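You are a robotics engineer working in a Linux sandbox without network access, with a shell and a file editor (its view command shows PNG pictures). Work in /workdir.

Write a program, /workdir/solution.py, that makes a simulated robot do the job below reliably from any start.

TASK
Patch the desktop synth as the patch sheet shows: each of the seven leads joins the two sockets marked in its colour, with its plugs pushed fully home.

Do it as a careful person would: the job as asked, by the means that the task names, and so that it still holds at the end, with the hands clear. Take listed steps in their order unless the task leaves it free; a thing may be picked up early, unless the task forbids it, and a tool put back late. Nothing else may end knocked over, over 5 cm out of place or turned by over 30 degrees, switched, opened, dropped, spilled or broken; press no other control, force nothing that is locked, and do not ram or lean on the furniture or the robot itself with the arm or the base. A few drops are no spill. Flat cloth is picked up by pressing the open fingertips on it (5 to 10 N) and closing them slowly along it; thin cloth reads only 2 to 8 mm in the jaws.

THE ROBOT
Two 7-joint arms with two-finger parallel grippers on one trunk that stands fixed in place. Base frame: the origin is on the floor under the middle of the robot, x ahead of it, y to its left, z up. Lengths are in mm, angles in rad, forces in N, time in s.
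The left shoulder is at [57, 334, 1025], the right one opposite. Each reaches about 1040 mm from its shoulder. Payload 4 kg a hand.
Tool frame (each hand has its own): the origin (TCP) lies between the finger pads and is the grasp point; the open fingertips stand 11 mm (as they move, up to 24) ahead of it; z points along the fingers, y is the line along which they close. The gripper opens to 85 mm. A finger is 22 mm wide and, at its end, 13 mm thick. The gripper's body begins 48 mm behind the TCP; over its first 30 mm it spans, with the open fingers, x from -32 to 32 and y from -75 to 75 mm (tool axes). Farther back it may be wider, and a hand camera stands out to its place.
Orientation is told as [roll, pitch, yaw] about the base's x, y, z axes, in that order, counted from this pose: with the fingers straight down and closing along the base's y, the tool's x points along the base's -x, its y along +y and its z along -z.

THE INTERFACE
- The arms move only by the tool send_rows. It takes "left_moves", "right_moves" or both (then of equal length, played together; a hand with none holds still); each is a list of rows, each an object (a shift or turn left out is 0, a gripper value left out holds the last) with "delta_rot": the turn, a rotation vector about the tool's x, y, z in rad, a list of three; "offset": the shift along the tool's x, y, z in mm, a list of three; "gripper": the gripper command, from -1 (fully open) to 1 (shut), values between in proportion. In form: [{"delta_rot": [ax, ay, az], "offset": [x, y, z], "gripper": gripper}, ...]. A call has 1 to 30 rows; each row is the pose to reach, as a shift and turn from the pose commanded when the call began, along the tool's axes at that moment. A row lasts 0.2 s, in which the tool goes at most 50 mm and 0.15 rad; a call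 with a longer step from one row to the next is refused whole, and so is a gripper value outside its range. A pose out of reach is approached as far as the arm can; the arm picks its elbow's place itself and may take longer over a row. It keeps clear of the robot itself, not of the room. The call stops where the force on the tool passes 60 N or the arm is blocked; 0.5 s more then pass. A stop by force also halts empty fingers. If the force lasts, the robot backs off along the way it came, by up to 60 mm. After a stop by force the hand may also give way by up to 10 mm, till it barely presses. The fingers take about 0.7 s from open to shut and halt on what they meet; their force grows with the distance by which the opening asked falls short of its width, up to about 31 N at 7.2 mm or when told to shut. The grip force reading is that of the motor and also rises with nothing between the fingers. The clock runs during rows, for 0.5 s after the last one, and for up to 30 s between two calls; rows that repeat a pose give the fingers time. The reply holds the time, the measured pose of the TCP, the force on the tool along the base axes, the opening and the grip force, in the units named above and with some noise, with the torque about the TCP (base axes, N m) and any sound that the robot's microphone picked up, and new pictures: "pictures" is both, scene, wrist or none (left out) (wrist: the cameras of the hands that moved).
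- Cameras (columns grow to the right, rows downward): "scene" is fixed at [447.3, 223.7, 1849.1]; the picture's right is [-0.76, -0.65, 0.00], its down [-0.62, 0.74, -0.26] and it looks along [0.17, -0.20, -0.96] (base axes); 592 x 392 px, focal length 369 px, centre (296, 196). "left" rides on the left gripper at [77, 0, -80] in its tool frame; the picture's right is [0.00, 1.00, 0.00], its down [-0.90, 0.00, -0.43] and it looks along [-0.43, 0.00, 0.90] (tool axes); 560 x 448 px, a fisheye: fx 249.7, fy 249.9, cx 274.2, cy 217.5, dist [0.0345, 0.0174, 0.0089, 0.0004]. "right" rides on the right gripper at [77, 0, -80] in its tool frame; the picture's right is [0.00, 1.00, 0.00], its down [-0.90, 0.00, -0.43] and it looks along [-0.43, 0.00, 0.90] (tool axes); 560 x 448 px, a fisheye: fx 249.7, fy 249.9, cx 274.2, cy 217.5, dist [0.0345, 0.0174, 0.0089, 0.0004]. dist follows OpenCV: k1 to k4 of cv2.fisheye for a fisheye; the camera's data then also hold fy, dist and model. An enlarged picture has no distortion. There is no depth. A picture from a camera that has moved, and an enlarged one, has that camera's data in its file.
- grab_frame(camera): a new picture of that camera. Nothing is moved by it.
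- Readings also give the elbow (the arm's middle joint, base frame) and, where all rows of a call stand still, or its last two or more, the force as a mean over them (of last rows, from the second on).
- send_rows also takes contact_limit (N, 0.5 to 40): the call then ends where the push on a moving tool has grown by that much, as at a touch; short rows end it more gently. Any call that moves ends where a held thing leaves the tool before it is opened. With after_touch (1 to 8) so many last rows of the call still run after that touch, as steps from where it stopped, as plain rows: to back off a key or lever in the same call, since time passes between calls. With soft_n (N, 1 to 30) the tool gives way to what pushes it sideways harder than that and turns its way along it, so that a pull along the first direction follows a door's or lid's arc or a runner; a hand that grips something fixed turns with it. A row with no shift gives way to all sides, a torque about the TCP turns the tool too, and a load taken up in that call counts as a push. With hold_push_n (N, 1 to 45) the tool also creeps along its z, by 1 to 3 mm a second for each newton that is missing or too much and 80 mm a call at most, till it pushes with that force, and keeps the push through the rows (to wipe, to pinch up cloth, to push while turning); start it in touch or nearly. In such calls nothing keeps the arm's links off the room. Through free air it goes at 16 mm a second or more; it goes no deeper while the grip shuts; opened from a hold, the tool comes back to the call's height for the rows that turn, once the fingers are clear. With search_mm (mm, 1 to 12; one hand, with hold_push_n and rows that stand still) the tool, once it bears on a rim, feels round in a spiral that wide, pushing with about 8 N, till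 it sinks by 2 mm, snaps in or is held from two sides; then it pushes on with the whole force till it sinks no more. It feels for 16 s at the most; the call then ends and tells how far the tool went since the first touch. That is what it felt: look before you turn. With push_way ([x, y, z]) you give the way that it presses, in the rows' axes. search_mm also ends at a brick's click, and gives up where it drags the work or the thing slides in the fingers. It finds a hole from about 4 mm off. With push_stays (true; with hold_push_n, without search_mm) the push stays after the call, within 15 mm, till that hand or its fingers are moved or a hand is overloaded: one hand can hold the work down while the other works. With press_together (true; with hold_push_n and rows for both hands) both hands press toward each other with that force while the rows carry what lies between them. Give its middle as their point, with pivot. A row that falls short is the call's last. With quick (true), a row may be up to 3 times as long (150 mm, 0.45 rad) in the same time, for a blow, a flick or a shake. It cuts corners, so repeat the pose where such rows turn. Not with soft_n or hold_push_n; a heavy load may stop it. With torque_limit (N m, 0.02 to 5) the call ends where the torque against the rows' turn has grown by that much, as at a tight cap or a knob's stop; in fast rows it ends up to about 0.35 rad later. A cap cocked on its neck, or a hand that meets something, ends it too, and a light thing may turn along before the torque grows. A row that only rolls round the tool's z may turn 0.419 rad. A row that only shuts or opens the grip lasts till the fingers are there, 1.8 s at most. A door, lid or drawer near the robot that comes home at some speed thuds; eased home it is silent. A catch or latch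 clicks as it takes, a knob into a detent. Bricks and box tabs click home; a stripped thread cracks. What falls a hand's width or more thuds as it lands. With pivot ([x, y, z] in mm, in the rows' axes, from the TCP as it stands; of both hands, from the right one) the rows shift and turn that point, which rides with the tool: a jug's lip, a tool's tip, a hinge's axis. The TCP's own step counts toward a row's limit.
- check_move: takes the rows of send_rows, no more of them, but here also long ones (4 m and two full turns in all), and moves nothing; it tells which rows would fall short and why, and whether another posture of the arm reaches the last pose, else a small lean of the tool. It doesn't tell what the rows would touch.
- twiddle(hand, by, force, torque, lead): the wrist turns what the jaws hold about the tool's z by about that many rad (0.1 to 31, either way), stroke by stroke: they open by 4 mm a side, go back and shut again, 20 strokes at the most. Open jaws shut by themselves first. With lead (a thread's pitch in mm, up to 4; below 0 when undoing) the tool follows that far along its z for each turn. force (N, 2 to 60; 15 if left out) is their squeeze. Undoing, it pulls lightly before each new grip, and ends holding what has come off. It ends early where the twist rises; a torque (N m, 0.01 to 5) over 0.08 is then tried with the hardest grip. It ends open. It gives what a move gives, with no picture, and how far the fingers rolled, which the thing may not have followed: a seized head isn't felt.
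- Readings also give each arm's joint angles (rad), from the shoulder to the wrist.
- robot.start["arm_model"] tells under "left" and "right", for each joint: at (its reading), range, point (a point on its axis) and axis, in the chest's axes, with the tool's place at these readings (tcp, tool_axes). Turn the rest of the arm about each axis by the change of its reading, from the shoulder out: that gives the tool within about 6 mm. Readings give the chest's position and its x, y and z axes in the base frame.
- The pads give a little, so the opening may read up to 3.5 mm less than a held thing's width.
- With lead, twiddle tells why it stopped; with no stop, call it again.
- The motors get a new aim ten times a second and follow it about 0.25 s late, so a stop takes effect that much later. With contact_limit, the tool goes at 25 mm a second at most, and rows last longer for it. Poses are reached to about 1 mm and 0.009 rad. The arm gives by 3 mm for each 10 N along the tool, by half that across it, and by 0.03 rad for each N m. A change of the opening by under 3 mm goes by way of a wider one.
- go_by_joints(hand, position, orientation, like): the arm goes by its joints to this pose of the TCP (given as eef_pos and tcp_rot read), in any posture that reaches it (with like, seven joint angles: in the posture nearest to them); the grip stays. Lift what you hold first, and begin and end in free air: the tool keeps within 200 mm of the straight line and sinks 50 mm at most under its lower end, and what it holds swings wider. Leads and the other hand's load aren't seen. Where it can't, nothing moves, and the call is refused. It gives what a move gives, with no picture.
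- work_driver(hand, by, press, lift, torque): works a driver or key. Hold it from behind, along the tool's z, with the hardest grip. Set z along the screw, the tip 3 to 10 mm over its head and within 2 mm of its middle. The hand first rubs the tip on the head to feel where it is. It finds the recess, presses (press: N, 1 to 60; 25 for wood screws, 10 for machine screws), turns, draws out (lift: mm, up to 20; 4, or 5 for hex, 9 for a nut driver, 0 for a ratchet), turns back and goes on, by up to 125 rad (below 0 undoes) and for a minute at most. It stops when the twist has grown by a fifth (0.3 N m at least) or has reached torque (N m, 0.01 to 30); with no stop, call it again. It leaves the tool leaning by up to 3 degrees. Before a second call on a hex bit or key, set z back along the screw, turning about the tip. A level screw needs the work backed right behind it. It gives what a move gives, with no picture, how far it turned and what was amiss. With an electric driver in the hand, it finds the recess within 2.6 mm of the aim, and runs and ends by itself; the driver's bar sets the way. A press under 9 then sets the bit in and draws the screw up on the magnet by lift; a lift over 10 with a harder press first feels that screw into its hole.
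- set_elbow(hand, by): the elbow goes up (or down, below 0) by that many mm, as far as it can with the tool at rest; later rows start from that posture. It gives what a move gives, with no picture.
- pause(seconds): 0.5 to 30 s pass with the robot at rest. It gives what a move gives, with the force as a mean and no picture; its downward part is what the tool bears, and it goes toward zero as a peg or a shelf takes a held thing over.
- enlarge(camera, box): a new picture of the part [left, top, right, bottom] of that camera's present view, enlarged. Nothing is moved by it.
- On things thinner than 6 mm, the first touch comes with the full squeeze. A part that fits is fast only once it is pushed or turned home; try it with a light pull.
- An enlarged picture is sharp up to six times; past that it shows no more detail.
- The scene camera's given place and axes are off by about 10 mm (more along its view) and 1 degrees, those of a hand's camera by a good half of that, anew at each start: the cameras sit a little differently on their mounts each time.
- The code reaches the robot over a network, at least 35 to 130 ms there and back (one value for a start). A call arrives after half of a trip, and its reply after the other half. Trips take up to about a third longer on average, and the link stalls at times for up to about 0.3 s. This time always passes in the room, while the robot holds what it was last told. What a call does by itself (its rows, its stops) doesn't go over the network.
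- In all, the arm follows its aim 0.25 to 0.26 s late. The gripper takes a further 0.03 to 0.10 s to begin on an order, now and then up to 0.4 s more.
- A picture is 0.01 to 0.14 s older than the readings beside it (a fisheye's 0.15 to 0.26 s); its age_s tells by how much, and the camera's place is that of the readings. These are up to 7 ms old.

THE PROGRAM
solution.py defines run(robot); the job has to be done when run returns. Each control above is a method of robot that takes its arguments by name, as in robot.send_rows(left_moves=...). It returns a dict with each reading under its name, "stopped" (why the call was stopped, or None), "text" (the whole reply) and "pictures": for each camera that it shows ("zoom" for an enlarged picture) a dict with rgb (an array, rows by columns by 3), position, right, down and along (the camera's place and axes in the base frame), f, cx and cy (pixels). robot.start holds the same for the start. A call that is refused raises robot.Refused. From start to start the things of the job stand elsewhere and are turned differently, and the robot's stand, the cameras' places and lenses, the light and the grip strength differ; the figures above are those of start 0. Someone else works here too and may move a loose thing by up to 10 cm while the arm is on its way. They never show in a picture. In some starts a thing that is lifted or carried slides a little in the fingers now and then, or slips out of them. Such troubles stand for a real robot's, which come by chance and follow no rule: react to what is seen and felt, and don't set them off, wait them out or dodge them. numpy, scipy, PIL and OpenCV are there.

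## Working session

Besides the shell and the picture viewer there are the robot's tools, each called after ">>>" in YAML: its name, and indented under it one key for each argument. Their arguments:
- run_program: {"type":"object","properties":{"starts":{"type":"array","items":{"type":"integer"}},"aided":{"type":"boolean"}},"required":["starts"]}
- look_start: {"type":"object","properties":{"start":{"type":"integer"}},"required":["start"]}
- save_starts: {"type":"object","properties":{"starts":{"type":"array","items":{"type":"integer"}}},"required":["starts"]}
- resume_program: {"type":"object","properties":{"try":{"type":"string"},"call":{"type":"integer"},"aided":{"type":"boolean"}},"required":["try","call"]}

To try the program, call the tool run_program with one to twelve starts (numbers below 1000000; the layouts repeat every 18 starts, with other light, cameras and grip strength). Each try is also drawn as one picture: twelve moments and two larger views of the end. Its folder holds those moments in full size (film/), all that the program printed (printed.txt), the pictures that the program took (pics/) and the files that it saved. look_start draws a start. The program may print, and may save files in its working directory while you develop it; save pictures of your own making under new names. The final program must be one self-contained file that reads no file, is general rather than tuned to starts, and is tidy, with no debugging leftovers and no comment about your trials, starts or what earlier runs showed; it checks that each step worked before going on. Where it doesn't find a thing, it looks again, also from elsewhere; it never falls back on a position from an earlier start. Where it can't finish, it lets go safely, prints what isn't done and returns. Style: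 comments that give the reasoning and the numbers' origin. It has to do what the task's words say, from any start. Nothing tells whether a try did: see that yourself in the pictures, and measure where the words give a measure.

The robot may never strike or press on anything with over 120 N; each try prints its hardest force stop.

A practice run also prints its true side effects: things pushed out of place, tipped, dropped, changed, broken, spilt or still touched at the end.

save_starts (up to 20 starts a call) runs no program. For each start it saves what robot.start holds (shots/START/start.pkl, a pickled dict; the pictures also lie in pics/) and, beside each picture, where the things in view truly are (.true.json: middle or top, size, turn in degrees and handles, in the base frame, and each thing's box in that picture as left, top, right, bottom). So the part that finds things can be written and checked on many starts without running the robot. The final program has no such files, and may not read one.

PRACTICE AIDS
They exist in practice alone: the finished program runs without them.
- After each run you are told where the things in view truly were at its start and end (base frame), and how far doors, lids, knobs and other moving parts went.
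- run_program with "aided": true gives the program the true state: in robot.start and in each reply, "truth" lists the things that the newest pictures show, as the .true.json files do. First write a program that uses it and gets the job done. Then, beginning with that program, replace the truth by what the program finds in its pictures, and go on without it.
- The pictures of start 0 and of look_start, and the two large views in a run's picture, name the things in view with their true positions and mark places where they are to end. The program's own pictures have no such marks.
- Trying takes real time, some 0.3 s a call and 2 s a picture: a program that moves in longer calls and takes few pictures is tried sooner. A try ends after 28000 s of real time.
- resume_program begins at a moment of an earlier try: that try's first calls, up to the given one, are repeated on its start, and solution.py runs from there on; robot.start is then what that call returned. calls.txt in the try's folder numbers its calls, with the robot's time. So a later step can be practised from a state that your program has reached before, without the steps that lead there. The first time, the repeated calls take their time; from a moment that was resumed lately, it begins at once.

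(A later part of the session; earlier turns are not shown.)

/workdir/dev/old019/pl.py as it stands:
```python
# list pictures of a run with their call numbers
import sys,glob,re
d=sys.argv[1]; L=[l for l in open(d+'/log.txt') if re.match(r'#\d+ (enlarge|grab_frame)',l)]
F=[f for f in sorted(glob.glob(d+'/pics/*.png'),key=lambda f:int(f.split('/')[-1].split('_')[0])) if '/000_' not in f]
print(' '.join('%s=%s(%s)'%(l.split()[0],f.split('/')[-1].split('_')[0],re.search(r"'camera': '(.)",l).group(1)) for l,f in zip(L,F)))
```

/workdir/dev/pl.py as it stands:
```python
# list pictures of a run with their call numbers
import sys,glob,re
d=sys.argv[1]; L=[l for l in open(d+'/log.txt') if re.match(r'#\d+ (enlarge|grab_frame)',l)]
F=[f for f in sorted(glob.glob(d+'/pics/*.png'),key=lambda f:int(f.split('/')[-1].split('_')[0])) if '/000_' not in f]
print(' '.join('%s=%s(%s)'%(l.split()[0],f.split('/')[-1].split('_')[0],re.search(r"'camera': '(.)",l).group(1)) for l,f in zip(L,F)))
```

```bash
cd /workdir/dev; cat p8_job.py
```

```text
# --------------------------------------------------------------------------- plugging in

ENTRY_DEPTH = 13.0                         # the pin slides in that far before the contact spring holds it up
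HOME = 2.5                                 # mm over the socket up to which a picture counts a plug as home
PLAY = 24.0                                # an opening that frees a barrel but fits between its neighbours
# Places (ahead, aside) at which the pin is tried. The funnel takes a pin that is 3 mm off. What is least
# sure is the pin's distance from the camera, and the closing pads tend to nudge the plug ahead.
TOUCHES = ((-1, 0), (-4, 0), (2.5, 0), (-7, 0), (5.5, 0), (-1, 3), (-1, -3), (-10, 0), (8.5, 0))
# Pushes as (mm by which the grasp is raised, N that end them). The contact spring gives at 13 N;
# more is needed where the hand has to bend cables aside. A weak grip slides from 20 N on.
PUSHES = ((0, 25), (7, 28), (8, 34))
YIELD = np.array([0.5, 0.5, 0.85])         # mm that the arm gives for each newton, sideways and upward
# Balls (x, y, z, radius; tool frame) on the closed hand that come nearest to the panel:
# knuckles, finger joints, outer links and camera.
UNDERSIDE = np.array([[12, 14, -25, 8], [12, -14, -25, 8], [6, 33, -26, 10], [6, -33, -26, 10],
                      [6, 44, -45, 10], [6, -44, -45, 10], [77, 0, -88, 24]], float)
TAIL_HEIGHT = 8 - RELIEF                   # a plugged plug, with its cable bent over its tail


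class Patcher(Handler):
    """Plugs the leads in, one plug after the other, and puts right what went wrong on the way."""

    def __init__(self, robot):
        super().__init__(robot)
        self.proud = set()                 # sockets whose plug is in, but not known to be home
        self.snapped = set()               # sockets whose plug has been heard to snap in

    # ---- planning

    def sockets_of(self, colour):
        """Each hand serves the socket on its side, unless the other one is left with the last plug."""
        sockets = sorted(self.patch[colour], key=lambda k: -self.sockets()[k][1])
        if any(k in self.seated and list(self.held) == [h] for h, k in zip(HANDS, sockets)):
            sockets.reverse()
        return dict(zip(HANDS, sockets))

    def in_the_way(self, k, others, lean, heading):
        """By how many mm the plugs in the other sockets would hold a hand up at socket k."""
        sockets = self.sockets()
        balls = sockets[k] - PAD_ON * UP + (UNDERSIDE[:, :3] - PAD_AT) @ tool_axes(lean, heading).T
        tails, radii = sockets[list(others)] + TAIL_HEIGHT * UP, UNDERSIDE[:, 3]
        apart = np.maximum(np.linalg.norm((balls - tails[:, None])[..., :2], axis=-1) - radii, 0)
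        return np.sum(np.maximum(tails[:, 2:] - balls[:, 2] + radii, 0) * np.exp(-(apart / 8) ** 2))

    def stance(self, h, k, leans):
        """(cost, lean, heading) of the best way for a hand to hold a plug in a socket."""
        socket, options = self.sockets()[k], []
        for lean, inward in itertools.product(leans, (5, 10, 15, 22, 30, 40)):
            heading = self.heading(h, socket, inward)
            R = tool_axes(lean, heading)
            p = socket - PAD_ON * UP - R @ PAD_AT
            cost = max(self.posture(h, p + shift, R, other=(), stay=0)[0] for shift in (
                12 * R[:, 2], [8, -SIDE[h] * 5, CARRY_HEIGHT], -100 * R[:, 2]))      # in, above and drawn back
            cost += 0.03 * self.in_the_way(k, set(self.seated) - {k}, lean, heading)
            options.append((cost + 0.04 * lean + ((-SIDE[h] * heading - 40) / 28) ** 2, lean, heading))
        return min(options)

    def plan_socket(self, h, k):
        """(lean, heading) for a socket. Steep fingers clear the plugs in front best, but with less than
        38 degrees the gripper's body touches a dangling plug's cable; far sockets need more lean."""
        cost, lean, heading = self.stance(h, k, [self.pitch(h)] if self.well_held(h) else (38, 41, 44, 47, 50))
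        if cost < UNFIT:
            return lean, heading
        if not self.well_held(h):
            raise Trouble(f"the {h} hand cannot reach the socket at {self.sockets()[k].round()}")
        self.held[h].score = 0.0           # not with the plug held at this angle
        return self.plan_socket(h, k)

    def lead_order(self):
        """The sheet leaves the order free. Leads are taken before other loops droop over them,
        and as few plugs as may be stand in the hands' way."""
        places, costs = self.sockets(), {}
        plans = {k: self.plan_socket(h, k) for colour in COLOURS for h, k in self.sockets_of(colour).items()}
        for early, late in itertools.permutations(COLOURS, 2):
            lying = [plug.at for plug in self.lying.get(late, [])]
            gap = min([np.linalg.norm(at - places[j]) for at in lying for j in self.patch[early]], default=np.inf)
            costs[early, late] = (5.0 * any(abs(self.room.to_synth(at)[1]) < SYNTH_BOX[2] for at in lying)
                                  + 3 * np.clip((220 - gap) / 80, 0, 1)
                                  + sum(0.1 * self.in_the_way(k, self.patch[early], *plans[k]) for k in self.patch[late]))
        return min(itertools.permutations(COLOURS),
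                   key=lambda order: sum(costs[pair] for pair in itertools.combinations(order, 2)))

    # ---- looking

    def measure_in_hand(self, h, colour, view):
        """The plug may have slid between the pads. Along its axis that shows clearly; toward the camera
        only a large slide does, and its pitch is left as it was seen from two sides."""
        p, R = view.tool_pose()
        old = self.held[h]
        frame = np.array([old.way, np.cross([0, 1, 0], old.way), [0, 1, 0]])
        slides = np.array(list(itertools.product(np.arange(-14, 14.1), np.arange(-9, 9.1, 1.5), [0])))
        scores = pattern_scores(view, colour, (old.point(MIDDLE) + slides @ frame) @ R.T + p,
                                np.tile(R @ old.way, (len(slides), 1)))
        slid = old.moved(np.eye(3), slides[np.argmax(scores - np.sum((slides / [40, 20, 1]) ** 2, 1))] @ frame)
        fits = []
        for start, spread in ((old, 0.15), (slid, 1.5)):
            def prior(at, way):
                return np.r_[frame @ ((at - p) @ R - start.at * [1, 0, 1]) / [3, spread, 1], (way @ R - old.way) / 0.005]
            fit = fit_plug(view, start.moved(R, p), prior, lambda points: behind_fingers(view.at, (p, R), points))
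            fits.append(fit.moved(R.T, -R.T @ p))
        log('  in hand', h, P3(old.at), round(self.pitch(h)), '->', [(P3(frame @ (k.at - old.at)), round(float(k.score), 2)) for k in fits], truth(self, colour))
        fit = fits[int(fits[1].score > fits[0].score + 0.2 and np.linalg.norm(fits[1].at - old.at) > 3)]
        if fit.score > 0.5:
            self.held[h] = Plug(fit.at, old.way, old.score)

    def socket_offset(self, view, socket):
        """Where this picture has the nearby rings, against the survey; None if neither they nor
        the plugs around them are where they should be."""
        sockets = self.sockets()
        near = [k for k in range(16) if np.linalg.norm(sockets[k] - socket) < 95]
        free = [k for k in near if k not in self.seated]
        offsets = [view.on_level(uv, socket[2]) - sockets[free[i]] for i, uv in ring_pixels(view, sockets[free]).items()]
        plugs = [pattern_scores(view, self.seated[k], sockets[[k]] - MIDDLE * UP, -UP[None])[0]
                 for k in near if k in self.seated]
        log('  rings', [P3(o[:2]) for o in offsets], P3(plugs + [0], 2))
        if offsets:
            return np.median(offsets, axis=0)
        return np.zeros(3) if max(plugs, default=0) > 0.7 else None

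    def see_standing(self, view, colour, socket, expected=0.0):
        """How far a plug's shoulder stands over this socket, and the share of its edges that fit;
        (None, 0) if no plug is seen upright there."""
        tries = np.array(list(itertools.product((-1, 0, 1), (-1, 0, 1), np.arange(-4, 28, 0.5))))
        scores = pattern_scores(view, colour, socket + tries - MIDDLE * UP, np.tile(-UP, (len(tries), 1)))
        fits = [fit_plug(view, Plug(socket + start, -UP),
                         lambda at, way: np.r_[(at - socket)[:2] / 0.4, way[:2] / 0.005],
                         lambda points: points[..., 2] < socket[2] + 1)
                for start in (expected * UP, tries[scores > scores.max() - 0.02].mean(0))]
        log('  standing', colour, round(float(scores.max()), 2), P3(tries[scores > scores.max() - 0.02].mean(0)), [(P3(f.at - socket), round(float(f.score), 2)) for f in fits], truth(self, colour))
        fit = fits[int(fits[1].score > fits[0].score + 0.08)]
        return (fit.at[2] - socket[2], fit.score) if fit.score > 0.5 and scores.max() > 0.25 else (None, 0)

    # ---- one plug

    def depth(self, h, socket):
        return socket[2] - self.plug_in_hand(h).point(TIP)[2]

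    def sink(self, h, distance, step, limit):
        """Straight down in short rows, till the force stops it."""
        down = self.poses[h][1].T @ -UP
        rows = [{"offset": (k * down).tolist()} for k in np.linspace(0, distance, int(abs(distance) / step) + 2)[1:]]
        return self.note(self.robot.send_rows(**{h + "_moves": rows}, contact_limit=limit))

    def enter(self, h, aim, heading):
        """Find the hole by light touches."""
        p, R = self.holding(h, aim + (TIP + 5) * UP, heading)
        if self.shift(h, p, R, contact_limit=8)["stopped"]:
            p[2] = self.poses[h][0][2] + 5
        for ahead, aside in TOUCHES:
            spot = p + turn(np.radians(heading) * UP) @ [ahead, aside, 0]
            if not self.has_barrel(h) or self.depth(h, aim) < -20:
                break
            if np.linalg.norm((self.poses[h][0] - spot)[:2]) > 0.8:
                self.place(h, spot, R)
            self.sink(h, ENTRY_DEPTH - self.depth(h, aim), 2.5, 7)
            log('  entered', ahead, aside, P3(self.plug_in_hand(h).at - aim), P3(self.force(h)))
            if self.depth(h, aim) > 7 and self.has_barrel(h):
                return True
            self.shift(h, spot, speed=40)
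        return False

    def push_step(self, h, down, wiggled=False):
        """A side load of a few newtons jams the pin, and the arm drifts as it is loaded,
        so each step gives way to the side force. Returns how far the hand got."""
        step, height = np.clip(YIELD * self.force(h), -2, 2) * [1, 1, 0] - down * UP, self.poses[h][0][2]
        wiggles = [2.5 * level(k * np.pi / 3) for k in range(6 * wiggled)]
        self.nudge(h, [step + wiggle for wiggle in wiggles] + [step, step])
        log('   step', P3(self.poses[h][0]), P3(self.force(h)), truth(self, self.colour) if hasattr(self, 'colour') else '')
        return height - self.poses[h][0][2]

    def push(self, h, socket, limit):
        """Push till the plug snaps in; returns how far over the socket it was felt to end.
        Cables that lean on the hand falsify the side force; so a plug that sticks is wiggled too."""
        snaps = self.heard["snap"]
        for _ in range(18):
            self.push_step(h, 4, self.force(h)[2] > 16)
            if (self.heard["snap"] > snaps or self.state["stopped"]
                    or self.force(h)[2] > limit or self.depth(h, socket) > TIP + 6):
                break
        for _ in range(3 * (self.heard["snap"] > snaps)):      # the snap comes up to 2 mm before the end
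            if self.push_step(h, 2.5) < 0.5 or self.force(h)[2] > limit + 7:
                break
        return max(TIP - self.depth(h, socket), 0)

    def unload(self, h, most=60):
        self.nudge(h, [YIELD * np.clip(self.force(h), -most, most) * share for share in (0.5, 1, 1)])

    def note_socket(self, k, colour=None, home=False):
        """What stands in a socket now."""
        self.proud.discard(k)
        if colour is None:
            self.seated.pop(k, None)
            self.snapped.discard(k)
        else:
            self.seated[k] = colour
            (self.snapped if home else self.proud).add(k)

    def grasp_standing(self, h, k, shoulder, R, higher=0):
        plug = Plug(shoulder, -UP)
        self.place(h, plug.point(PAD_ON - higher) - R @ PAD_AT, R, contact_limit=12)
        try:
            self.close_on(h, plug)
        except Trouble:
            if self.opening(h) < 1.0:
                self.note_socket(k)
            self.grip(h, PLAY)
            raise

    def press_home(self, h, colour, k, socket, lean, heading):
        """Push the plug home and let go. If it is held askew, or the fingers come to rest on its neighbours,
        they take it anew, higher up, as it stands in the socket. A plug snaps only once."""
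        snaps, height = self.heard["snap"], 0
        for attempt, (higher, limit) in enumerate(PUSHES):
            if attempt:
                self.grasp_standing(h, k, socket + height * UP, tool_axes(lean, heading), higher)
            felt = self.push(h, socket, limit)
            log('  pushed', h, colour, round(felt, 1), P3(self.force(h)), 'snap', self.heard["snap"] > snaps, 'pitch', round(self.pitch(h)), 'heading', round(heading))
            if felt > TIP - ENTRY_DEPTH + 2 and k not in self.seated:      # the pin is not in after all
                return self.unload(h)
            self.unload(h, 6)              # no more: a cable under the hand would lift it, and the plug with it
            self.let_go(h, PLAY)
            if self.force(h)[2] > 3:
                self.unload(h)
            self.note_socket(k, colour, self.heard["snap"] > snaps or k in self.snapped and felt < HOME)
            if k not in self.proud:
                return
            seen, _ = self.see_standing(self.look(h, Plug(socket, -UP).box(14)), colour, socket, felt)
            height = np.clip(felt if seen is None else seen, felt - 2, max(felt, TIP - ENTRY_DEPTH - 2))

    def lift_out(self, h, colour, k, heading):
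        """Straight up: the spring lets go at 15 N, and the synth's weight holds it down."""
        socket, pops = self.sockets()[k], self.heard["pop"]
        if self.depth(h, socket) > -3:
            self.sink(h, -self.depth(h, socket) - 30, 3.0, 40)
        self.heard["pop"] = pops           # only pops that were not meant are counted
        if self.depth(h, socket) > -3:
            self.note_socket(k, colour)
            self.let_go(h, PLAY)
            raise Trouble(f"the {colour} plug does not come out of its socket")
        self.note_socket(k)
        self.thread({h: self.holding(h, socket + CARRY_HEIGHT * UP, heading)})

    def insert(self, h, colour, k, lean, heading):
        socket = self.sockets()[k]
        view = self.look(h, np.vstack([self.plug_in_hand(h).box(12), corners(socket, 40, 70, 0)]))
        offset = self.socket_offset(view, socket)
        if (offset is None or np.linalg.norm(offset) > 3.5) and self.follow_synth(h):
            raise Trouble("the synth has moved")
        aim = socket if offset is None else socket + offset
        self.measure_in_hand(h, colour, view)
        if not self.well_held(h):
            raise Trouble(f"the {colour} plug has slid in the {h} jaws")
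        if self.enter(h, aim, heading):
            self.press_home(h, colour, k, aim, lean, heading)
        if k not in self.seated:
            self.held[h].score = 0.0
            self.lift_out(h, colour, k, heading)
            self.follow_synth(h)
            raise Trouble(f"the {colour} plug did not go into its socket")
        self.leave(h)

    def stance_anew(self, k, hands, attempt):
        """(hand, lean, heading) to take a plug that stands in a socket; another one at each attempt."""
        options = sorted((*self.stance(h, k, leans), h) for h in hands for leans in ((28, 32), (38, 44, 50)))
        options = [(h, lean, heading) for cost, lean, heading, h in options if cost < UNFIT]
        if not options:
            raise Trouble(f"no free hand reaches the socket at {self.sockets()[k].round()}")
        return options[attempt % len(options)]

    def reach_standing(self, h, colour, k, lean, heading, higher=0):
        """Grasp a plug that stands in a socket."""
        socket, R = self.sockets()[k], tool_axes(lean, heading)
        p = socket + (higher - PAD_ON) * UP - R @ PAD_AT
        if OTHER[h] not in self.held:
            self.rest(OTHER[h])
        if self.among_cables(h):
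            self.leave(h)
        self.grip(h, PLAY + 4)
        self.jump(h, p - 150 * R[:, 2] + 20 * UP, R)
        self.thread({h: (p - 45 * R[:, 2], R)})
        height = self.see_standing(self.look(h, Plug(socket, -UP).box(16)), colour, socket)[0] or 0.0
        self.grasp_standing(h, k, socket + np.clip(height, 0, TIP - ENTRY_DEPTH) * UP, R, higher)

    def press_again(self, colour, k, attempt):
        """If that does not bring the plug home, something is under it: it is drawn, to be set in anew."""
        h, lean, heading = self.stance_anew(k, HANDS, attempt)
        self.reach_standing(h, colour, k, lean, heading, PUSHES[1][0])
        self.press_home(h, colour, k, self.sockets()[k], lean, heading)
        if k in self.proud:
            self.reach_standing(h, colour, k, lean, heading)
            self.lift_out(h, colour, k, heading)

    # ---- one lead

    def beside(self, h, socket, heading):
        """Where a hand waits with its plug while the other one works at `socket`: the hands need
        115 mm between them, and the cable reaches that far."""
        return self.holding(h, socket + [-15, SIDE[h] * 118, CARRY_HEIGHT], heading)

    def plug_in(self, colour, hands, sockets, plans):
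        """Plug the next plug in; with two to go, the hand that waits is the one nearer the robot's middle."""
        spots = {h: self.sockets()[k] for h, k in sockets.items()}
        h = hands[0] if len(hands) == 1 else HANDS[int(spots["left"][1] + spots["right"][1] > 0)]
        goals = {h: self.holding(h, spots[h] + CARRY_HEIGHT * UP, plans[h][1])}
        if len(hands) == 1:
            self.rest(OTHER[h])
        else:
            goals[OTHER[h]] = self.beside(OTHER[h], spots[h], plans[OTHER[h]][1])
            if not all(map(self.over_synth, HANDS)):
                self.carry(0.8 * np.mean([p[1] for p, _ in goals.values()]))
        self.swivel_for(h, goals[h], self.holding(h, spots[h], plans[h][1]))
        self.thread(goals)
        if not all(map(self.has_barrel, hands)):
            raise Trouble(f"a {colour} plug has slipped in the jaws")
        self.insert(h, colour, sockets[h], *plans[h])

    def unplug(self, colour, k, plans, attempt):
        """The lead's other plug was lost or is badly held; this one is drawn to get at it again."""
        for other in list(self.held):
            try:
                if not self.has_barrel(other):
                    raise Trouble("the jaws hold only its cable")
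                self.thread({other: self.beside(other, self.sockets()[k], plans[other][1])})
            except Trouble as trouble:     # too little of the lead is free to make way with it
                print(f"The {other} hand lets the {colour} lead go: {trouble}")
                self.let_go(other, 40)
                self.leave(other)
        h, lean, heading = self.stance_anew(k, [h for h in HANDS if h not in self.held], attempt)
        self.reach_standing(h, colour, k, lean, heading)
        self.lift_out(h, colour, k, heading)

    def next_step(self, colour, attempt):
        """Take whatever step the lead's present state calls for."""
        for h in HANDS:
            if h not in self.held and self.among_cables(h):
                self.leave(h)
        if not self.held:
            self.check_synth()
        sockets = self.sockets_of(colour)
        to_go = [h for h in HANDS if sockets[h] not in self.seated]
        plans = {h: self.plan_socket(h, sockets[h]) for h in to_go}
        unready = [h for h in to_go if not self.well_held(h)]
        if not to_go:
            self.press_again(colour, min(self.proud & set(sockets.values())), attempt)
        elif not unready:
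            self.plug_in(colour, to_go, sockets, plans)
        elif len(to_go) == 1:
            self.unplug(colour, sockets[OTHER[to_go[0]]], plans, attempt)
        elif not self.held:
            self.pick(colour)
        elif len(self.held) == 1:
            self.take_dangling(colour, {h: plans[h][0] for h in HANDS}, attempt)
        else:
            self.release_to_dangle(unready)

    def is_patched(self, colour):
        return sum(there == colour and k not in self.proud for k, there in self.seated.items()) == 2

    def patch_lead(self, colour):
        """Go on till both plugs are home, or leave the lead for a later round."""
        log('LEAD', colour, self.sockets_of(colour), 't', self.state['time'])
        self.tried, troubles = [], 0
        self.colour = colour  # log
        for _ in range(40):
            self.check_holds(colour)
            if self.is_patched(colour) or troubles > 8:
                break
            try:
                self.next_step(colour, troubles)
            except (Trouble, self.robot.Refused) as trouble:
                troubles += 1
                print(f"{colour} lead: {trouble}")
                log('TROUBLE', colour, str(trouble)[:110], 't', self.state['time'])
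                self.wait(SHUT_TIME)
        self.put_down(colour)

    # ---- the whole patch

    def inspect(self):
        """Look at the plugs from up to four sides, and note those that stand proud or are gone. Unless a plug
        has been heard to pop, it takes one clear picture or two half-hidden ones to outweigh its snap."""
        doubts, proud, gone = set(self.seated), [], []
        needed = 1 if self.heard["pop"] else 2
        self.check_synth()
        for h, aside, inward in (("left", 70, (0, 15)), ("right", -70, (0, 15)),
                                 ("left", -50, (35, 25)), ("right", 50, (35, 25))):
            if not doubts:
                break
            self.rest(OTHER[h])
            self.open_wide(h)
            if self.view_from(h, self.room.synth[:3] + [0, aside, 20], 290, (20, 28), inward):
                view = self.look(h, corners(self.room.synth[:3] + 25 * UP, 40, 165, 25))
                for k in sorted(doubts):
                    height, share = self.see_standing(view, self.seated[k], self.sockets()[k])
                    if height is None:
                        gone += [k] * len(ring_pixels(view, self.sockets()[[k]]))
                    elif height < HOME:
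                        doubts.discard(k)
                    elif share > 0.85:
                        doubts.discard(k)
                        self.proud.add(k)
                    else:
                        proud.append(k)
        log('INSPECT doubts', doubts, 'proud', proud, self.proud, 'gone', gone, self.heard)
        for k in doubts:
            if proud.count(k) >= needed:
                self.proud.add(k)
            elif gone.count(k) >= needed:
                self.note_socket(k)

    def open_leads(self):
        return [colour for colour in COLOURS if not self.is_patched(colour)]

    def patch_all(self):
        order = self.lead_order()
        log('ORDER', order)
        for _ in range(3):
            for colour in order:
                if not self.is_patched(colour):
                    self.patch_lead(colour)
            self.inspect()
            if not self.open_leads():
                break
```

```bash
cd /workdir/dev; cat p9_run.py dbg.py e8.py e12.py e11.py
```

```text
def run(robot):
    patcher = Patcher(robot)
    try:
        patcher.survey()
        patcher.patch_all()
    except (Trouble, robot.Refused) as trouble:
        print(f"Stopped: {trouble}")
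    for h in HANDS:
        try:
            patcher.rest(h)
        except (Trouble, robot.Refused) as trouble:
            print(f"The {h} hand did not get to its rest: {trouble}")
    if patcher.open_leads():
        print("Not done: these leads are not patched:", ", ".join(patcher.open_leads()))
    else:
        print("All seven leads are patched.")


# ======================= dev only =======================
import pickle as _pk, time as _tm, traceback as _tb
np.set_printoptions(suppress=True, linewidth=220, precision=1)
_LOG = open('log.txt', 'w')
def log(*a):
    print(*a, file=_LOG); _LOG.flush()
class Spy:
    def __init__(s, robot):
        s.r = robot; s.start = robot.start; s.Refused = robot.Refused; s.n = 0; s.calls = []; s.truth = []
    def __getattr__(s, name):
        f = getattr(s.r, name)
        def call(**kw):
            s.n += 1
            try: r = f(**kw)
            except s.Refused as e:
                log('#%d %s REFUSED %s' % (s.n, name, e)); raise
            if 'truth' in r: s.truth = r['truth']
            s.calls.append((s.n, name, kw, {k: v for k, v in r.items() if k != 'pictures'}))
            hs = [h for h in HANDS if h + '_moves' in kw or kw.get('hand') == h]
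            opt = {k: v for k, v in kw.items() if not k.endswith('_moves') and k not in ('position', 'orientation', 'like', 'hand')}
            line = '#%d %s t=%s %s' % (s.n, name, r.get('time', ''), opt or '')
            for h in hs:
                if h + '_eef_pos' in r:
                    line += ' | %s %s F%s w%s q%s e%s' % (h[0], r[h + '_eef_pos'], r[h + '_wrist_force'], r[h + '_width'], [round(a, 2) for a in r[h + '_joint angles']], [int(a) for a in r[h + '_elbow']])
            known = ('time', 'left', 'right', 'chest')
            extra = [l for l in r.get('text', '').split('\n') if not l.startswith(known) and name not in ('enlarge', 'grab_frame')]
            if name == 'check_move': extra = [r['text']]
            log(line, *extra)
            return r
        return call
def P3(v, n=1): return np.round(np.asarray(v, float), n if np.abs(v).max() > 1.5 else 3).tolist()
def truth(b, colour):
    return ' '.join('T%s/%s' % ([int(k) for k in t['centre']], t.get('tilt')) for t in b.robot.truth if t['name'] == colour + ' synth plug')
class Abort(Exception): pass
_log0 = log; _cnt = [0]
def log(*a):
    _log0(*a)
    if a and a[0] == 'TROUBLE':
        _cnt[0] += 1
        if _cnt[0] >= MAXT: raise Abort('too many troubles')
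MAXT = 14
_run = run; _survey = Patcher.survey; _b = []
def _s(b):
    _b.append(b); _survey(b)
    log('synth', b.room.synth.round(3).tolist(), round(b.misfit, 2), 'wall', b.room.walls[0], b.patch)
    log('mounts', [(m.error.round(2).tolist(), m.cast.round(3).tolist()) for m in b.mounts.values()])
    log('lying', {c: len(p) for c, p in b.lying.items()})
Patcher.survey = _s
def run(robot):
    global print
    spy = Spy(robot); t0 = _tm.time(); say = print
    print = lambda *a, **k: say(*a, **k) if k else _log0('PRINT', *a) if ' lead: ' not in a[0] else 0
    try: _run(spy)
    except Exception: log(_tb.format_exc())
    b = _b[0]
    log('END', b.proud, b.open_leads(), 'REAL', round(_tm.time() - t0), 'sim', b.state['time'])
    spy.enlarge(camera='scene', box=[150, 60, 450, 300])
    _pk.dump(spy.calls, open('calls.pkl', 'wb'))
    say('open', b.open_leads(), 'troubles', _cnt[0], 'sim', b.state['time'])
# fault injection (dev only); goes before e8.py
WHITE = {0: (831, -365), 1: (673, -447), 3: (716, -326), 4: (723, -412), 7: (712, -268), 9: (822, -461), 12: (776, -339), 15: (692, -253), 17: (672, -430), 8: (689, -353), 13: (817, -449)}
FAULTS = {0: {1: 'lane', 4: 'second'}, 1: {0: 'over_wait', 3: 'lift'}, 3: {}, 4: {2: 'over_work', 5: 'lane'},
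          7: {3: 'second', 5: 'taker'}, 9: {4: 'over_wait'}, 12: {0: 'second', 6: 'over_work'}, 15: {2: 'lane', 6: 'over_wait'}, 17: {1: 'taker', 5: 'second'}}
_F = {'n': -1, 'done': set(), 'takes': 0, 'leads': []}
def layout_of(b):
    c = [t['centre'] for t in b.robot.start['truth'] if t['name'] == 'white synth lead'][0]
    return min(WHITE, key=lambda k: np.hypot(c[0] - WHITE[k][0], c[1] - WHITE[k][1]))
def inject(b, point, h):
    if FAULTS.get(layout_of(b), {}).get(_F['n']) == point and _F['n'] not in _F['done']:
        _F['done'].add(_F['n']); log('INJECT', point, h)
        b.note(b.robot.send_rows(**{h + '_moves': [{'gripper': 0.2}] * 4 + [{'gripper': 1}] * 4}))
def wrap(name, before=None, after=None):
    f = getattr(Patcher, name)
    def g(self, *a):
        if before: before(self, *a)
        r = f(self, *a)
        if after: after(self, *a)
        return r
    setattr(Patcher, name, g)
def _lead(b, colour):
    if colour not in _F['leads']: _F['leads'].append(colour)
    _F['n'] = _F['leads'].index(colour); _F['takes'] = 0
def _took(b, h, *a):
    _F['takes'] += 1
    if _F['takes'] == 2: inject(b, 'taker', OTHER[h])
def _ins(b, h, *a):
    if len(b.held) == 2:
        inject(b, 'over_wait', OTHER[h]); inject(b, 'over_work', h)
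    else: inject(b, 'second', h)
wrap('patch_lead', _lead)
wrap('pick', after=lambda b, c: inject(b, 'lift', list(b.held)[0]))
wrap('watch_hanging', lambda b, h, *a: inject(b, 'lane', OTHER[h]))
wrap('take', after=_took)
wrap('insert', _ins)
_bg = Patcher.best_grasp
def _best(b, view, plugs):
    if layout_of(b) == 3 and b.colour == 'white' and not b.tried and len(plugs) == 2:
        plugs = [max(plugs, key=lambda p: p.at[1])]
    return _bg(b, view, plugs)
Patcher.best_grasp = _best
class Abort(Exception): pass
_log0 = log; _cnt = [0]
def log(*a):
    _log0(*a)
    if a and a[0] == 'TROUBLE':
        _cnt[0] += 1
        if _cnt[0] >= 7: raise Abort('too many troubles')
_take = Patcher.take; _watch = Patcher.watch_hanging
def pics(self, tag, hs=HANDS):
    log('PICS', tag)
    for h in hs: self.robot.grab_frame(camera=h)
    log('  T', truth(self, self.colour))
def watch(self, h, colour, lean, attempt):
    try: return _watch(self, h, colour, lean, attempt)
    finally: pics(self, 'watch', [h])
def take(self, h, colour, lean, heading, plug, plane):
    _take(self, h, colour, lean, heading, plug, plane)
    high = self.plug_in_hand(h).at[2] - self.room.desk - HANG_HEIGHT
    log('TAKEN high', round(high))
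    if high > 35:
        pics(self, 'taken')
        p, R = self.poses[h]
        goal = p + self.in_lane(0, HANG_HEIGHT + 8) - self.plug_in_hand(h).at
        for limit in (3, 6, 10, 15):
            r = self.shift(h, goal, contact_limit=limit)
            log('STRETCH', limit, P3(self.poses[h][0] - goal), P3(self.force(h)), P3(self.force(OTHER[h])), (r['stopped'] or '')[:50])
            pics(self, 'stretch')
            if not r['stopped']: break
            self.shift(h, self.poses[h][0] + 12 * UP)
Patcher.take = take; Patcher.watch_hanging = watch
def run(robot):
    spy = Spy(robot); b = Patcher(spy)
    white = [t['centre'] for t in robot.start['truth'] if t['name'] == 'white synth lead'][0]
    colours = ['white'] if abs(white[1] + 326) < 8 else ['white', 'green'] if abs(white[1] + 353) < 8 else ['yellow', 'green']
    try:
        b.survey(); log('ORDER', b.lead_order())
        for c in colours: b.patch_lead(c)
    except Abort: pass
    except Exception: log(_tb.format_exc())
    _pk.dump(spy.calls, open('calls.pkl', 'wb'))
    print(b.seated, _cnt)
```

```bash
cd /workdir; cp -r dev dev_old020 2>/dev/null; mkdir -p dev/old020; cp dev/p[1-9]*.py dev/old020/; rm -rf dev_old020; cat dev/t34.py; cat dev/win.sh dev/seg.sh dev/ed.py; grep -E "^(LEAD|INJECT|TROUBLE|INSPECT|SYNTH|PRINT|LOST|STRETCH|END)|heard: .*(pop|thud)" runs/020_start211/log.txt | cut -c1-170
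```

```text
"""white plug: edge fit both ways round, far look and close-up"""
import sys,json,os,re,ast,subprocess,time,glob; sys.path.insert(0,'/workdir'); os.chdir('/tmp')
import solution as S
from solution import *
from PIL import Image
S.log=lambda *a:0
def load(f):
    d=json.load(open(f[:-4]+'.json')); d['rgb']=np.array(Image.open(f).convert('RGB')); return d
def both(v,p):
    z=p.at[2]; out=[]
    for q in (p,Plug(p.point(BARREL),-p.way),Plug(p.point(BARREL+COLLAR),-p.way)):
        out.append(round(float(fit_plug(v,q,lambda at,way:np.r_[(at[2]-z)/1,way[2]/0.02]).score),2))
    return out
for run in sys.argv[1:]:
    D='/workdir/runs/'+run
    m=dict((int(a),b) for a,b in re.findall(r'#(\d+)=(\d+)',subprocess.run('python /workdir/dev/pl.py '+D,shell=True,capture_output=True,text=True).stdout))
    L=[l.replace('np.float64','') for l in open(D+'/log.txt')]
    mo=ast.literal_eval([l for l in L if l.startswith('mounts')][0][7:]); mounts={}
    for h,(e,c) in zip(HANDS,mo): mounts[h]=Mount(); mounts[h].error=np.array(e); mounts[h].cast=np.array(c)
    b=Handler.__new__(Handler); b.room=Room(); b.room.walls[0]=-900; b.room.synth=np.array(ast.literal_eval(re.search(r'\[.*?\]',[l for l in L if l.startswith('synth')][0]).group(0))); b.room.desk=b.room.synth[2]-55
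    def view(l):
        n=int(re.match(r'#(\d+)',l).group(1)); return View(load(f'{D}/pics/{m[n]}_zoom.png'),mounts['left' if "'left'" in l else 'right'])
    for i,l in enumerate(L):
        if l.startswith('LEAD'): col=l.split()[1]
        if l.startswith('   grasp') and 'enlarge' in L[i-1] and col=='white':
            far=view(L[i-1]); close=view([x for x in L[i:i+30] if 'enlarge' in x][0])
            print(run[4:],'far',[(round(float(p.way[0]),1),both(far,p)) for p in b.plugs_on_desk(far,col)],'close',[(round(float(p.way[0]),1),both(close,p)) for p in b.plugs_on_desk(close,col)])
#!/bin/bash
# win.sh RUN 'start regex' nlines [width]
awk -v p="$2" -v n="$3" '$0 ~ p {f=1} f{print; if(++k>=n*1.6)exit}' runs/$1/log.txt | sed -E 's/ q\[[^]]*\] e\[[^]]*\]//g; s/np.float64//g; s/send_rows/rows/; s/go_by_joints/joints/; s/stops so far[^|]*N//; s/stops so far: [0-9]*//; s/stopped in row ([0-9]*) \((l|r)[a-z]* hand\): the force on the tool changed.*/STOP\1\2/; s/\{.contact_limit.: ([0-9]*)\}/L\1/; s/ t=([0-9]*)\.[0-9]//; s/([0-9][0-9])\.[0-9]/\1/g; s/\), \(\[.*\)\] T/)..] T/' | grep -v -E "enlarge|pause|   grasp|   step|rings" | head -$3 | cut -c1-${4:-170}
#!/bin/bash
# seg.sh RUN colour [nth trouble]  : log from LEAD colour to its first TROUBLE/RESULT
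awk -v c="$2" -v n="${3:-1}" '$0 ~ "^LEAD "c {f=1} f{print} (f && ($0 ~ "^TROUBLE" || $0 ~ "^RESULT")){k++; if(k>=n)exit}' runs/$1/log.txt | sed 's/ q\[[^]]*\] e\[[^]]*\]//g; s/np.float64//g; s/send_rows/rows/; s/go_by_joints/joints/' | grep -v -E "enlarge|pause|   grasp" | cut -c1-${4:-200}
D = '/workdir/dev/'
def sub(f, a, b):
    s = open(D + f).read(); assert s.count(a) == 1, (f, a[:60], s.count(a)); open(D + f, 'w').write(s.replace(a, b))
def between(f, a, b, new):
    """replace from the start of a up to (not including) b"""
    s = open(D + f).read(); assert s.count(a) == 1, (f, a[:60], s.count(a)); i = s.index(a); j = s.index(b, i + 1) if b else len(s)
    open(D + f, 'w').write(s[:i] + new + s[j:])
LEAD yellow {'left': 1, 'right': 11} t 71.6
TROUBLE yellow the left jaws closed to 0.0 mm, not on a barrel t 135.3
LEAD green {'left': 10, 'right': 3} t 274.3
TROUBLE green the green plug hung too far askew to be held well t 324.8
TROUBLE green two pictures of the dangling green plug disagree t 343.7
TROUBLE green the green plug hung too far askew to be held well t 371.6
TROUBLE green the green plug hung too far askew to be held well t 406.9
TROUBLE green the green plug hung too far askew to be held well t 436.3
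TROUBLE green two pictures of the dangling green plug disagree t 458.5
TROUBLE green the green plug hung too far askew to be held well t 480.9
TROUBLE green two pictures of the dangling green plug disagree t 510.9
TROUBLE green the green plug hung too far askew to be held well t 534.0
LEAD white {'left': 2, 'right': 12} t 560.8
TROUBLE white the dangling white plug does not keep still t 636.0
TROUBLE white no white plug was seen dangling t 707.9
TROUBLE white no plug of the lead can be grasped where it lies t 716.8
LEAD purple {'left': 13, 'right': 7} t 868.7
LEAD red {'left': 0, 'right': 9} t 1028.6
TROUBLE red the red plug did not go into its socket t 1190.7
END set() ['red', 'green', 'blue', 'orange'] REAL 2541 sim 1190.7
```

```bash
cd /workdir; awk '/^LEAD green/{f=1} f' runs/020_start211/log.txt | grep -E "hanging|stereo|moved|TROUBLE|in hand|entered|LEAD|STRETCH" | cut -c1-150 | head -90
```

```text
LEAD green {'left': 10, 'right': 3} t 274.3
  hanging left [632.8, -21.4, 940.5] [-0.333, 0.141, -0.932] 0.95 1.45 
  hanging left [632.7, -21.4, 940.5] [-0.33, 0.133, -0.934] 0.97 1.47 
  hanging left [632.6, -22.5, 941.5] [-0.399, 0.382, -0.833] 0.89 1.39 
  stereo 1.8
  hanging left [633.0, -23.3, 941.0] [-0.387, 0.365, -0.847] 0.95 1.45 
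  moved [-2.7, -0.2, 0.4] bow -12
TROUBLE green the green plug hung too far askew to be held well t 324.8
  hanging left [631.2, -15.9, 945.2] [-0.301, 0.132, -0.944] 0.79 1.29 
  hanging left [631.6, -21.1, 939.6] [-0.329, 0.225, -0.917] 0.91 1.41 
  hanging left [630.9, -24.2, 937.9] [-0.373, 0.387, -0.843] 1.0 1.5 
  stereo 23.9
TROUBLE green two pictures of the dangling green plug disagree t 343.7
  hanging left [631.2, -19.1, 941.8] [-0.32, 0.191, -0.928] 0.85 1.35 
  hanging left [631.5, -21.3, 940.3] [-0.354, 0.322, -0.878] 0.98 1.48 
  hanging left [634.8, -27.9, 934.9] [-0.378, 0.388, -0.84] 0.84 1.34 
  hanging left [634.7, -27.7, 935.2] [-0.377, 0.388, -0.841] 0.84 1.34 
  stereo -3.6
  hanging left [634.0, -26.7, 936.9] [-0.379, 0.389, -0.84] 0.79 1.29 
  moved [-0.008, 0.287, 0.098] bow -12
TROUBLE green the green plug hung too far askew to be held well t 371.6
  hanging left [627.9, -11.5, 942.9] [-0.165, -0.211, -0.964] 0.8 1.25 
  hanging left [629.0, -17.2, 939.4] [-0.202, -0.167, -0.965] 0.8 1.3 
  hanging left [631.5, -25.4, 936.7] [-0.369, 0.399, -0.84] 1.0 1.5 
  hanging left [631.6, -25.5, 936.4] [-0.369, 0.4, -0.839] 0.95 1.45 
  stereo -1.4
  hanging left [631.3, -25.2, 936.8] [-0.368, 0.397, -0.841] 0.95 1.45 
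  moved [-1.083, -0.124, -0.25] bow -12
TROUBLE green the green plug hung too far askew to be held well t 406.9
  hanging left [640.3, -17.6, 945.6] [-0.275, 0.269, -0.923] 0.77 1.2 
  hanging left [628.1, -17.1, 938.7] [-0.197, -0.163, -0.967] 0.81 1.31 
  hanging left [628.4, -15.9, 939.3] [-0.188, -0.176, -0.966] 0.74 1.24 
  hanging left [629.8, -25.2, 936.3] [-0.351, 0.391, -0.851] 1.0 1.5 
  hanging left [630.5, -24.3, 936.6] [-0.349, 0.387, -0.854] 1.0 1.5 
  stereo 1.6
  hanging left [630.4, -23.6, 936.4] [-0.35, 0.39, -0.852] 0.95 1.45 
  hanging left [630.4, -24.0, 937.2] [-0.349, 0.388, -0.853] 0.95 1.45 
  moved [-3.7, 0.1, 1.2] bow -12
TROUBLE green the green plug hung too far askew to be held well t 436.3
  hanging left [632.6, 3.9, 948.4] [-0.153, -0.074, -0.986] 0.71 1.13 
  hanging left [636.9, -11.7, 942.7] [-0.235, 0.171, -0.957] 0.95 1.45 
  hanging left [624.7, -28.3, 936.9] [-0.264, 0.242, -0.934] 0.84 1.34 
  hanging left [628.0, -22.4, 938.5] [-0.292, 0.314, -0.903] 0.84 1.34 
  hanging left [628.0, -22.3, 938.6] [-0.29, 0.307, -0.906] 0.74 1.24 
  stereo 28.1
TROUBLE green two pictures of the dangling green plug disagree t 458.5
  hanging left [630.0, -22.2, 936.2] [-0.3, 0.117, -0.947] 0.89 1.39 
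  hanging left [630.1, -22.8, 935.7] [-0.304, 0.137, -0.943] 0.92 1.42 
  hanging left [629.9, -25.6, 935.8] [-0.366, 0.386, -0.847] 0.95 1.45 
  stereo 2.7
  hanging left [631.0, -25.0, 936.0] [-0.362, 0.392, -0.846] 0.89 1.39 
  hanging left [630.7, -24.9, 935.9] [-0.361, 0.392, -0.846] 0.89 1.39 
  moved [-4.5, 1.1, 1.4] bow -12
TROUBLE green the green plug hung too far askew to be held well t 480.9
  hanging left [617.5, -7.6, 942.4] [-0.356, 0.162, -0.92] 0.89 1.39 
  hanging left [632.4, -24.9, 938.1] [-0.196, -0.028, -0.98] 0.87 1.29 
  hanging left [636.2, -27.8, 939.3] [-0.243, 0.198, -0.95] 0.97 1.45 
  hanging left [622.4, -16.1, 937.5] [-0.351, 0.236, -0.906] 0.92 1.39 
  hanging left [630.7, -19.7, 939.9] [-0.29, 0.206, -0.935] 0.84 1.34 
  hanging left [630.9, -21.7, 937.5] [-0.307, 0.227, -0.924] 0.86 1.36 
  hanging left [630.8, -24.6, 936.3] [-0.347, 0.383, -0.856] 1.0 1.5 
  stereo 12.6
TROUBLE green two pictures of the dangling green plug disagree t 510.9
  hanging left [630.4, -18.8, 941.2] [-0.328, 0.304, -0.895] 0.92 1.42 
  hanging left [631.0, -23.7, 936.6] [-0.347, 0.386, -0.855] 1.0 1.5 
  hanging left [634.8, -26.7, 934.1] [-0.354, 0.38, -0.854] 0.84 1.34 
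  stereo -5.8
  hanging left [633.2, -27.6, 934.3] [-0.335, 0.365, -0.868] 0.83 1.33 
  hanging left [632.6, -27.1, 934.6] [-0.346, 0.374, -0.86] 0.83 1.33 
  moved [1.7, -1.9, -2.2] bow -12
TROUBLE green the green plug hung too far askew to be held well t 534.0
LEAD white {'left': 2, 'right': 12} t 560.8
  hanging left [670.3, 38.2, 871.2] [0.19, -0.528, -0.828] 0.74 0.84 
  hanging left [676.8, 19.0, 839.1] [0.196, -0.555, -0.808] 0.63 0.62 
  hanging left [670.0, 39.4, 872.6] [0.189, -0.531, -0.826] 0.78 0.86 
  hanging left [671.6, 35.7, 867.1] [0.186, -0.531, -0.827] 0.73 0.8 
TROUBLE white the dangling white plug does not keep still t 636.0
TROUBLE white no white plug was seen dangling t 707.9
TROUBLE white no plug of the lead can be grasped where it lies t 716.8
  hanging left [591.3, 3.5, 1034.4] [-0.077, -0.056, -0.995] 0.79 1.27 
  hanging left [591.1, 2.3, 1033.4] [-0.076, -0.045, -0.996] 0.89 1.36 
  hanging left [591.3, 2.9, 1036.3] [-0.07, -0.034, -0.997] 0.95 1.3 
  stereo -0.0
  hanging left [591.1, 3.9, 1036.2] [-0.068, -0.034, -0.997] 1.0 1.11 
  moved [-3.0, 0.4, -0.0] bow -1
  hanging right [620.4, 31.9, 976.9] [-0.14, -0.102, -0.985] 0.73 1.23 
  hanging right [620.8, 30.9, 978.2] [-0.151, -0.124, -0.981] 0.76 1.26 
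  hanging right [619.9, 28.1, 975.5] [-0.103, 0.145, -0.984] 1.0 1.48 
  stereo 0.0
  hanging right [619.9, 27.2, 976.9] [-0.105, 0.141, -0.984] 0.95 1.1 
```

```bash
cd /workdir; ls runs; for d in runs/019_* runs/018_*; do s=${d##*start}; echo "$d layout $((s%18))"; done | grep -E "layout (13|10|8)$"
```

```text
002_start0
003_start0
004_start0
004_start13
004_start15
004_start16
005_start0
006_start0
007_start12
007_start3
007_start8
008_start12
008_start3
009_start3
010_start12
011_start0
011_start12
011_start15
011_start16
011_start3
011_start8
012_start108
012_start115
012_start117
012_start125
013_start115
014_start127
014_start128
014_start130
014_start131
014_start133
014_start142
015_start128
015_start133
015_start142
016_start128
016_start131
016_start142
016_start183
016_start186
016_start190
016_start191
016_start194
017_start183
018_start183
018_start188
018_start193
019_start180
019_start181
019_start183
019_start184
019_start187
019_start189
019_start192
019_start195
019_start197
020_start184
020_start198
020_start199
020_start200
020_start203
020_start205
020_start206
020_start207
020_start208
020_start209
020_start211
020_start219
runs/018_start188 layout 8
runs/018_start193 layout 13
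```

```bash
cd /workdir; for r in 018_start193 016_start190 014_start142 016_start142; do echo == $r; awk '/^LEAD green/{f=1;print;next} /^LEAD/{f=0} f' runs/$r/log.txt | grep -E "hanging|stereo|moved|TROUBLE|in hand|LEAD|STRETCH|pushed" | cut -c1-130 | head -40; done
```

```text
== 018_start193
LEAD green {'left': 10, 'right': 3} t 319.0
TROUBLE green the right fingers met something beside the green plug t 340.2
  hanging left [([643.8, -56.5, 937.9], [0.212, 0.263, -0.941], 0.99, 0.74), ([720.5, -266.8, 872.2], [0.105, 0.032, -0.994], 0.68
  hanging left [([639.7, -36.4, 960.9], [0.206, 0.161, -0.965], 1.0, 0.84), ([674.6, -74.0, 995.8], [-0.536, 0.009, -0.844], 0.43,
  hanging left [([638.5, -40.7, 959.2], [0.207, 0.293, -0.933], 1.0, 1.0), ([638.5, -40.7, 959.2], [0.207, 0.293, -0.933], 0.55, 1
  stereo 4.0
  hanging left [([638.0, -50.0, 959.1], [0.214, 0.363, -0.907], 1.0, 0.89), ([638.2, -48.3, 957.2], [0.221, 0.343, -0.913], 0.55, 
  hanging left [([639.2, -51.4, 959.9], [0.213, 0.358, -0.909], 1.0, 0.91), ([639.2, -51.4, 959.9], [0.213, 0.358, -0.909], 0.55, 
  moved [4.8, -3.1, 2.6] bow -12
  hanging right [([637.6, 71.2, 959.3], [-0.316, -0.101, -0.943], 0.91, 0.55), ([590.6, 93.2, 1122.1], [-0.127, -0.008, -0.992], 0
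  hanging right [([637.1, 66.4, 959.8], [-0.279, 0.097, -0.956], 1.0, 0.64), ([641.2, 71.5, 1010.5], [-0.154, 0.018, -0.988], 0.43
  hanging right [([634.6, 60.1, 958.1], [-0.192, 0.294, -0.936], 1.0, 0.88), ([650.6, 105.2, 971.8], [0.122, -0.023, -0.992], 0.45
  hanging right [([634.8, 58.8, 961.2], [-0.198, 0.291, -0.936], 1.0, 0.94), ([634.8, 58.8, 961.2], [-0.198, 0.291, -0.936], 0.55,
  stereo 2.2
  hanging right [([634.5, 61.8, 963.4], [-0.213, 0.247, -0.945], 0.96, 0.88), ([633.2, 61.2, 959.7], [-0.158, 0.372, -0.915], 0.55
  hanging right [([635.1, 61.1, 963.4], [-0.212, 0.25, -0.945], 0.9, 0.88), ([635.1, 61.1, 963.4], [-0.212, 0.25, -0.945], 0.55, 0
  moved [-1.8, 0.5, 3.2] bow 12
  in hand left [12.2, 0.0, 38.1] 38 -> [([0.959, -0.02, -1.012], 0.54), ([2.7, -4.8, -0.8], 0.92)] T[693, -93, 911]/4 T[677, -213,
  pushed left green 0 [-1.5, -1.3, 21.8] snap True pitch 38 heading -39
  in hand right [19.5, 0.0, 30.9] 43 -> [([0.656, 0.058, -0.782], 0.64), ([0.593, 1.032, -0.827], 0.7)] T[694, -91, 803]/1 T[742, 
  pushed right green 0 [0.0, -0.4, 13.9] snap True pitch 43 heading 46
== 016_start190
LEAD green {'left': 10, 'right': 3} t 251.5
  hanging left [([621.9, -8.5, 935.3], [-0.341, 0.021, -0.94], 1.0, 0.87), ([626.5, -35.3, 989.1], [-0.268, -0.007, -0.963], 0.5, 
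  hanging left [([621.7, -4.6, 937.8], [-0.335, -0.01, -0.942], 1.0, 0.92), ([631.4, -51.3, 956.3], [0.276, 0.243, -0.93], 0.5, 0.
  hanging left [([623.2, -2.8, 940.4], [-0.349, 0.006, -0.937], 1.0, 0.73), ([623.3, -2.9, 940.3], [-0.346, 0.002, -0.938], 0.55, 
  stereo -2.7
  hanging left [([622.3, -1.7, 940.0], [-0.347, 0.008, -0.938], 1.0, 0.89), ([622.3, -1.6, 940.0], [-0.347, 0.008, -0.938], 0.55, 
  moved [-1.2, 0.0, -1.5] bow -12
  hanging right [([590.1, 17.3, 945.1], [0.078, 0.076, -0.994], 1.0, 0.93), ([564.5, 171.9, 888.9], [-0.373, -0.065, -0.926], 0.52
  hanging right [([590.2, 17.3, 945.2], [0.078, 0.072, -0.994], 1.0, 1.0), ([569.3, 135.8, 907.4], [-0.36, -0.205, -0.91], 0.52, 0
  hanging right [([592.6, 17.3, 946.7], [0.076, 0.062, -0.995], 1.0, 0.91), ([592.6, 17.2, 946.7], [0.076, 0.063, -0.995], 0.55, 0
  stereo -4.1
  hanging right [([591.9, 17.1, 947.5], [0.077, 0.063, -0.995], 1.0, 0.91), ([591.9, 17.1, 947.5], [0.077, 0.063, -0.995], 0.55, 0
  moved [1.089, 0.564, -1.228] bow 5
  in hand left [18.3, -0.0, 37.1] 39 -> [([0.901, -0.073, 1.334], 0.56), ([2.3, -2.0, 1.3], 0.75)] T[678, -103, 914]/1 T[695, 16, 
  pushed left green 0.1 [4.2, -2.5, -1.0] snap True pitch 39 heading -42
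  in hand right [16.3, -0.0, 35.5] 40 -> [([1.6, 0.0, -0.2], 0.6), ([1.6, 0.1, -0.2], 0.68)] T[737, -25, 915]/0 T[691, 17, 803]/1
  pushed right green 0 [7.6, 4.8, -2.6] snap True pitch 40 heading 47
== 014_start142
LEAD green {'left': 10, 'right': 3} t 231.6
  hanging left [([611.3, 0.4, 933.8], [-0.209, -0.027, -0.978], 1.0, 0.81), ([625.9, -65.3, 980.1], [-0.409, 0.257, -0.875], 0.53,
  hanging left [([611.4, 3.5, 936.0], [-0.201, -0.072, -0.977], 1.0, 0.84), ([623.8, -68.2, 942.8], [-0.081, 0.213, -0.974], 0.44,
  hanging left [([613.0, 1.0, 935.8], [-0.221, -0.008, -0.975], 1.0, 0.89), ([613.0, 1.0, 935.8], [-0.221, -0.008, -0.975], 0.55, 
  stereo -2.6
  hanging left [([613.0, 0.7, 933.5], [-0.208, -0.026, -0.978], 1.0, 0.73), ([613.0, 0.7, 933.5], [-0.208, -0.026, -0.978], 0.55, 
  hanging left [([613.8, 0.7, 933.6], [-0.211, -0.018, -0.977], 1.0, 0.67), ([613.8, 0.7, 933.6], [-0.211, -0.018, -0.977], 0.55, 
  moved [0.9, 0.3, -3.5] bow -7
  hanging right [([601.1, 19.1, 940.2], [0.01, 0.088, -0.996], 1.0, 0.78)] T[600, 13, 928]/5 T[590, 82, 1116]/23
  hanging right [([601.8, 13.8, 944.4], [-0.003, 0.108, -0.994], 1.0, 1.0), ([601.8, 69.2, 961.3], [-0.346, -0.0, -0.938], 0.5, 0.
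  hanging right [([603.8, 14.3, 944.2], [-0.007, 0.094, -0.996], 1.0, 0.87), ([603.8, 14.3, 944.2], [-0.007, 0.094, -0.996], 0.55,
  stereo -3.6
  hanging right [([602.5, 13.4, 945.6], [-0.014, 0.086, -0.996], 1.0, 0.76), ([602.5, 13.3, 945.6], [-0.014, 0.086, -0.996], 0.55,
  moved [-0.305, 0.448, -0.241] bow 4
  in hand right [16.7, 0.0, 35.7] 40 -> [([0.643, -0.098, -0.766], 0.65), ([1.6, -2.0, -0.7], 0.84)] T[734, 75, 915]/1 T[719, 196,
  pushed right green [-0.425, 0.117, -1.378] [-4.7, -4.8, 15.5] snap True pitch 40 heading 46
  in hand left [20.1, -0.0, 38.7] 38 -> [([2.3, -0.0, 1.1], 0.58), ([-2.2, -1.9, 1.0], 0.82)] T[736, 74, 803]/1 T[685, 113, 916]/2
  pushed left green [2.5, -2.7, -1.6] [-5.1, 1.4, 18.1] snap True pitch 38 heading -41
== 016_start142
LEAD green {'left': 10, 'right': 3} t 246.9
  hanging left [([612.0, -3.5, 934.3], [-0.207, -0.022, -0.978], 1.0, 0.85), ([624.9, -112.7, 950.6], [-0.39, -0.012, -0.921], 0.5
  hanging left [([612.3, 1.0, 937.8], [-0.201, -0.078, -0.977], 1.0, 0.85), ([623.5, -52.6, 953.9], [0.043, 0.007, -0.999], 0.45, 
  hanging left [([615.9, -5.8, 931.6], [-0.195, -0.041, -0.98], 1.0, 0.79), ([613.9, -1.9, 936.8], [-0.219, -0.016, -0.976], 0.55,
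  stereo -2.8
  hanging left [([615.2, -2.0, 935.3], [-0.208, -0.029, -0.978], 1.0, 0.62), ([615.2, -2.0, 935.3], [-0.208, -0.029, -0.978], 0.55
  moved [1.3, 0.9, -2.9] bow -7
  hanging right [([605.2, 24.3, 935.7], [-0.008, 0.102, -0.995], 1.0, 0.72), ([608.6, 30.0, 986.0], [-0.377, -0.184, -0.908], 0.46
  hanging right [([605.8, 17.3, 944.0], [-0.009, 0.083, -0.997], 1.0, 0.84), ([608.8, 94.8, 952.0], [-0.41, -0.141, -0.901], 0.45,
  hanging right [([606.4, 18.3, 942.1], [-0.015, 0.112, -0.994], 1.0, 0.92), ([606.4, 18.3, 942.1], [-0.015, 0.112, -0.994], 0.55,
  stereo -1.1
  hanging right [([605.9, 16.9, 943.3], [-0.02, 0.102, -0.995], 1.0, 0.88), ([605.8, 16.9, 943.3], [-0.02, 0.102, -0.995], 0.55, 0
  moved [-2.4, -0.4, 0.7] bow 5
  in hand right [16.0, 0.0, 35.6] 40 -> [([0.115, -0.04, 0.499], 0.77), ([0.232, -0.697, 0.474], 0.81)] T[735, 71, 914]/0 T[722, 1
  pushed right green 0 [5.5, 2.7, 1.6] snap True pitch 40 heading 46
  in hand left [18.7, -0.0, 36.9] 38 -> [([-0.616, -0.152, 0.057], 0.8), ([-0.195, -1.206, 0.006], 0.81)] T[736, 73, 803]/0 T[686,
  pushed left green 0.6 [7.0, -4.2, -4.0] snap True pitch 38 heading -42
```

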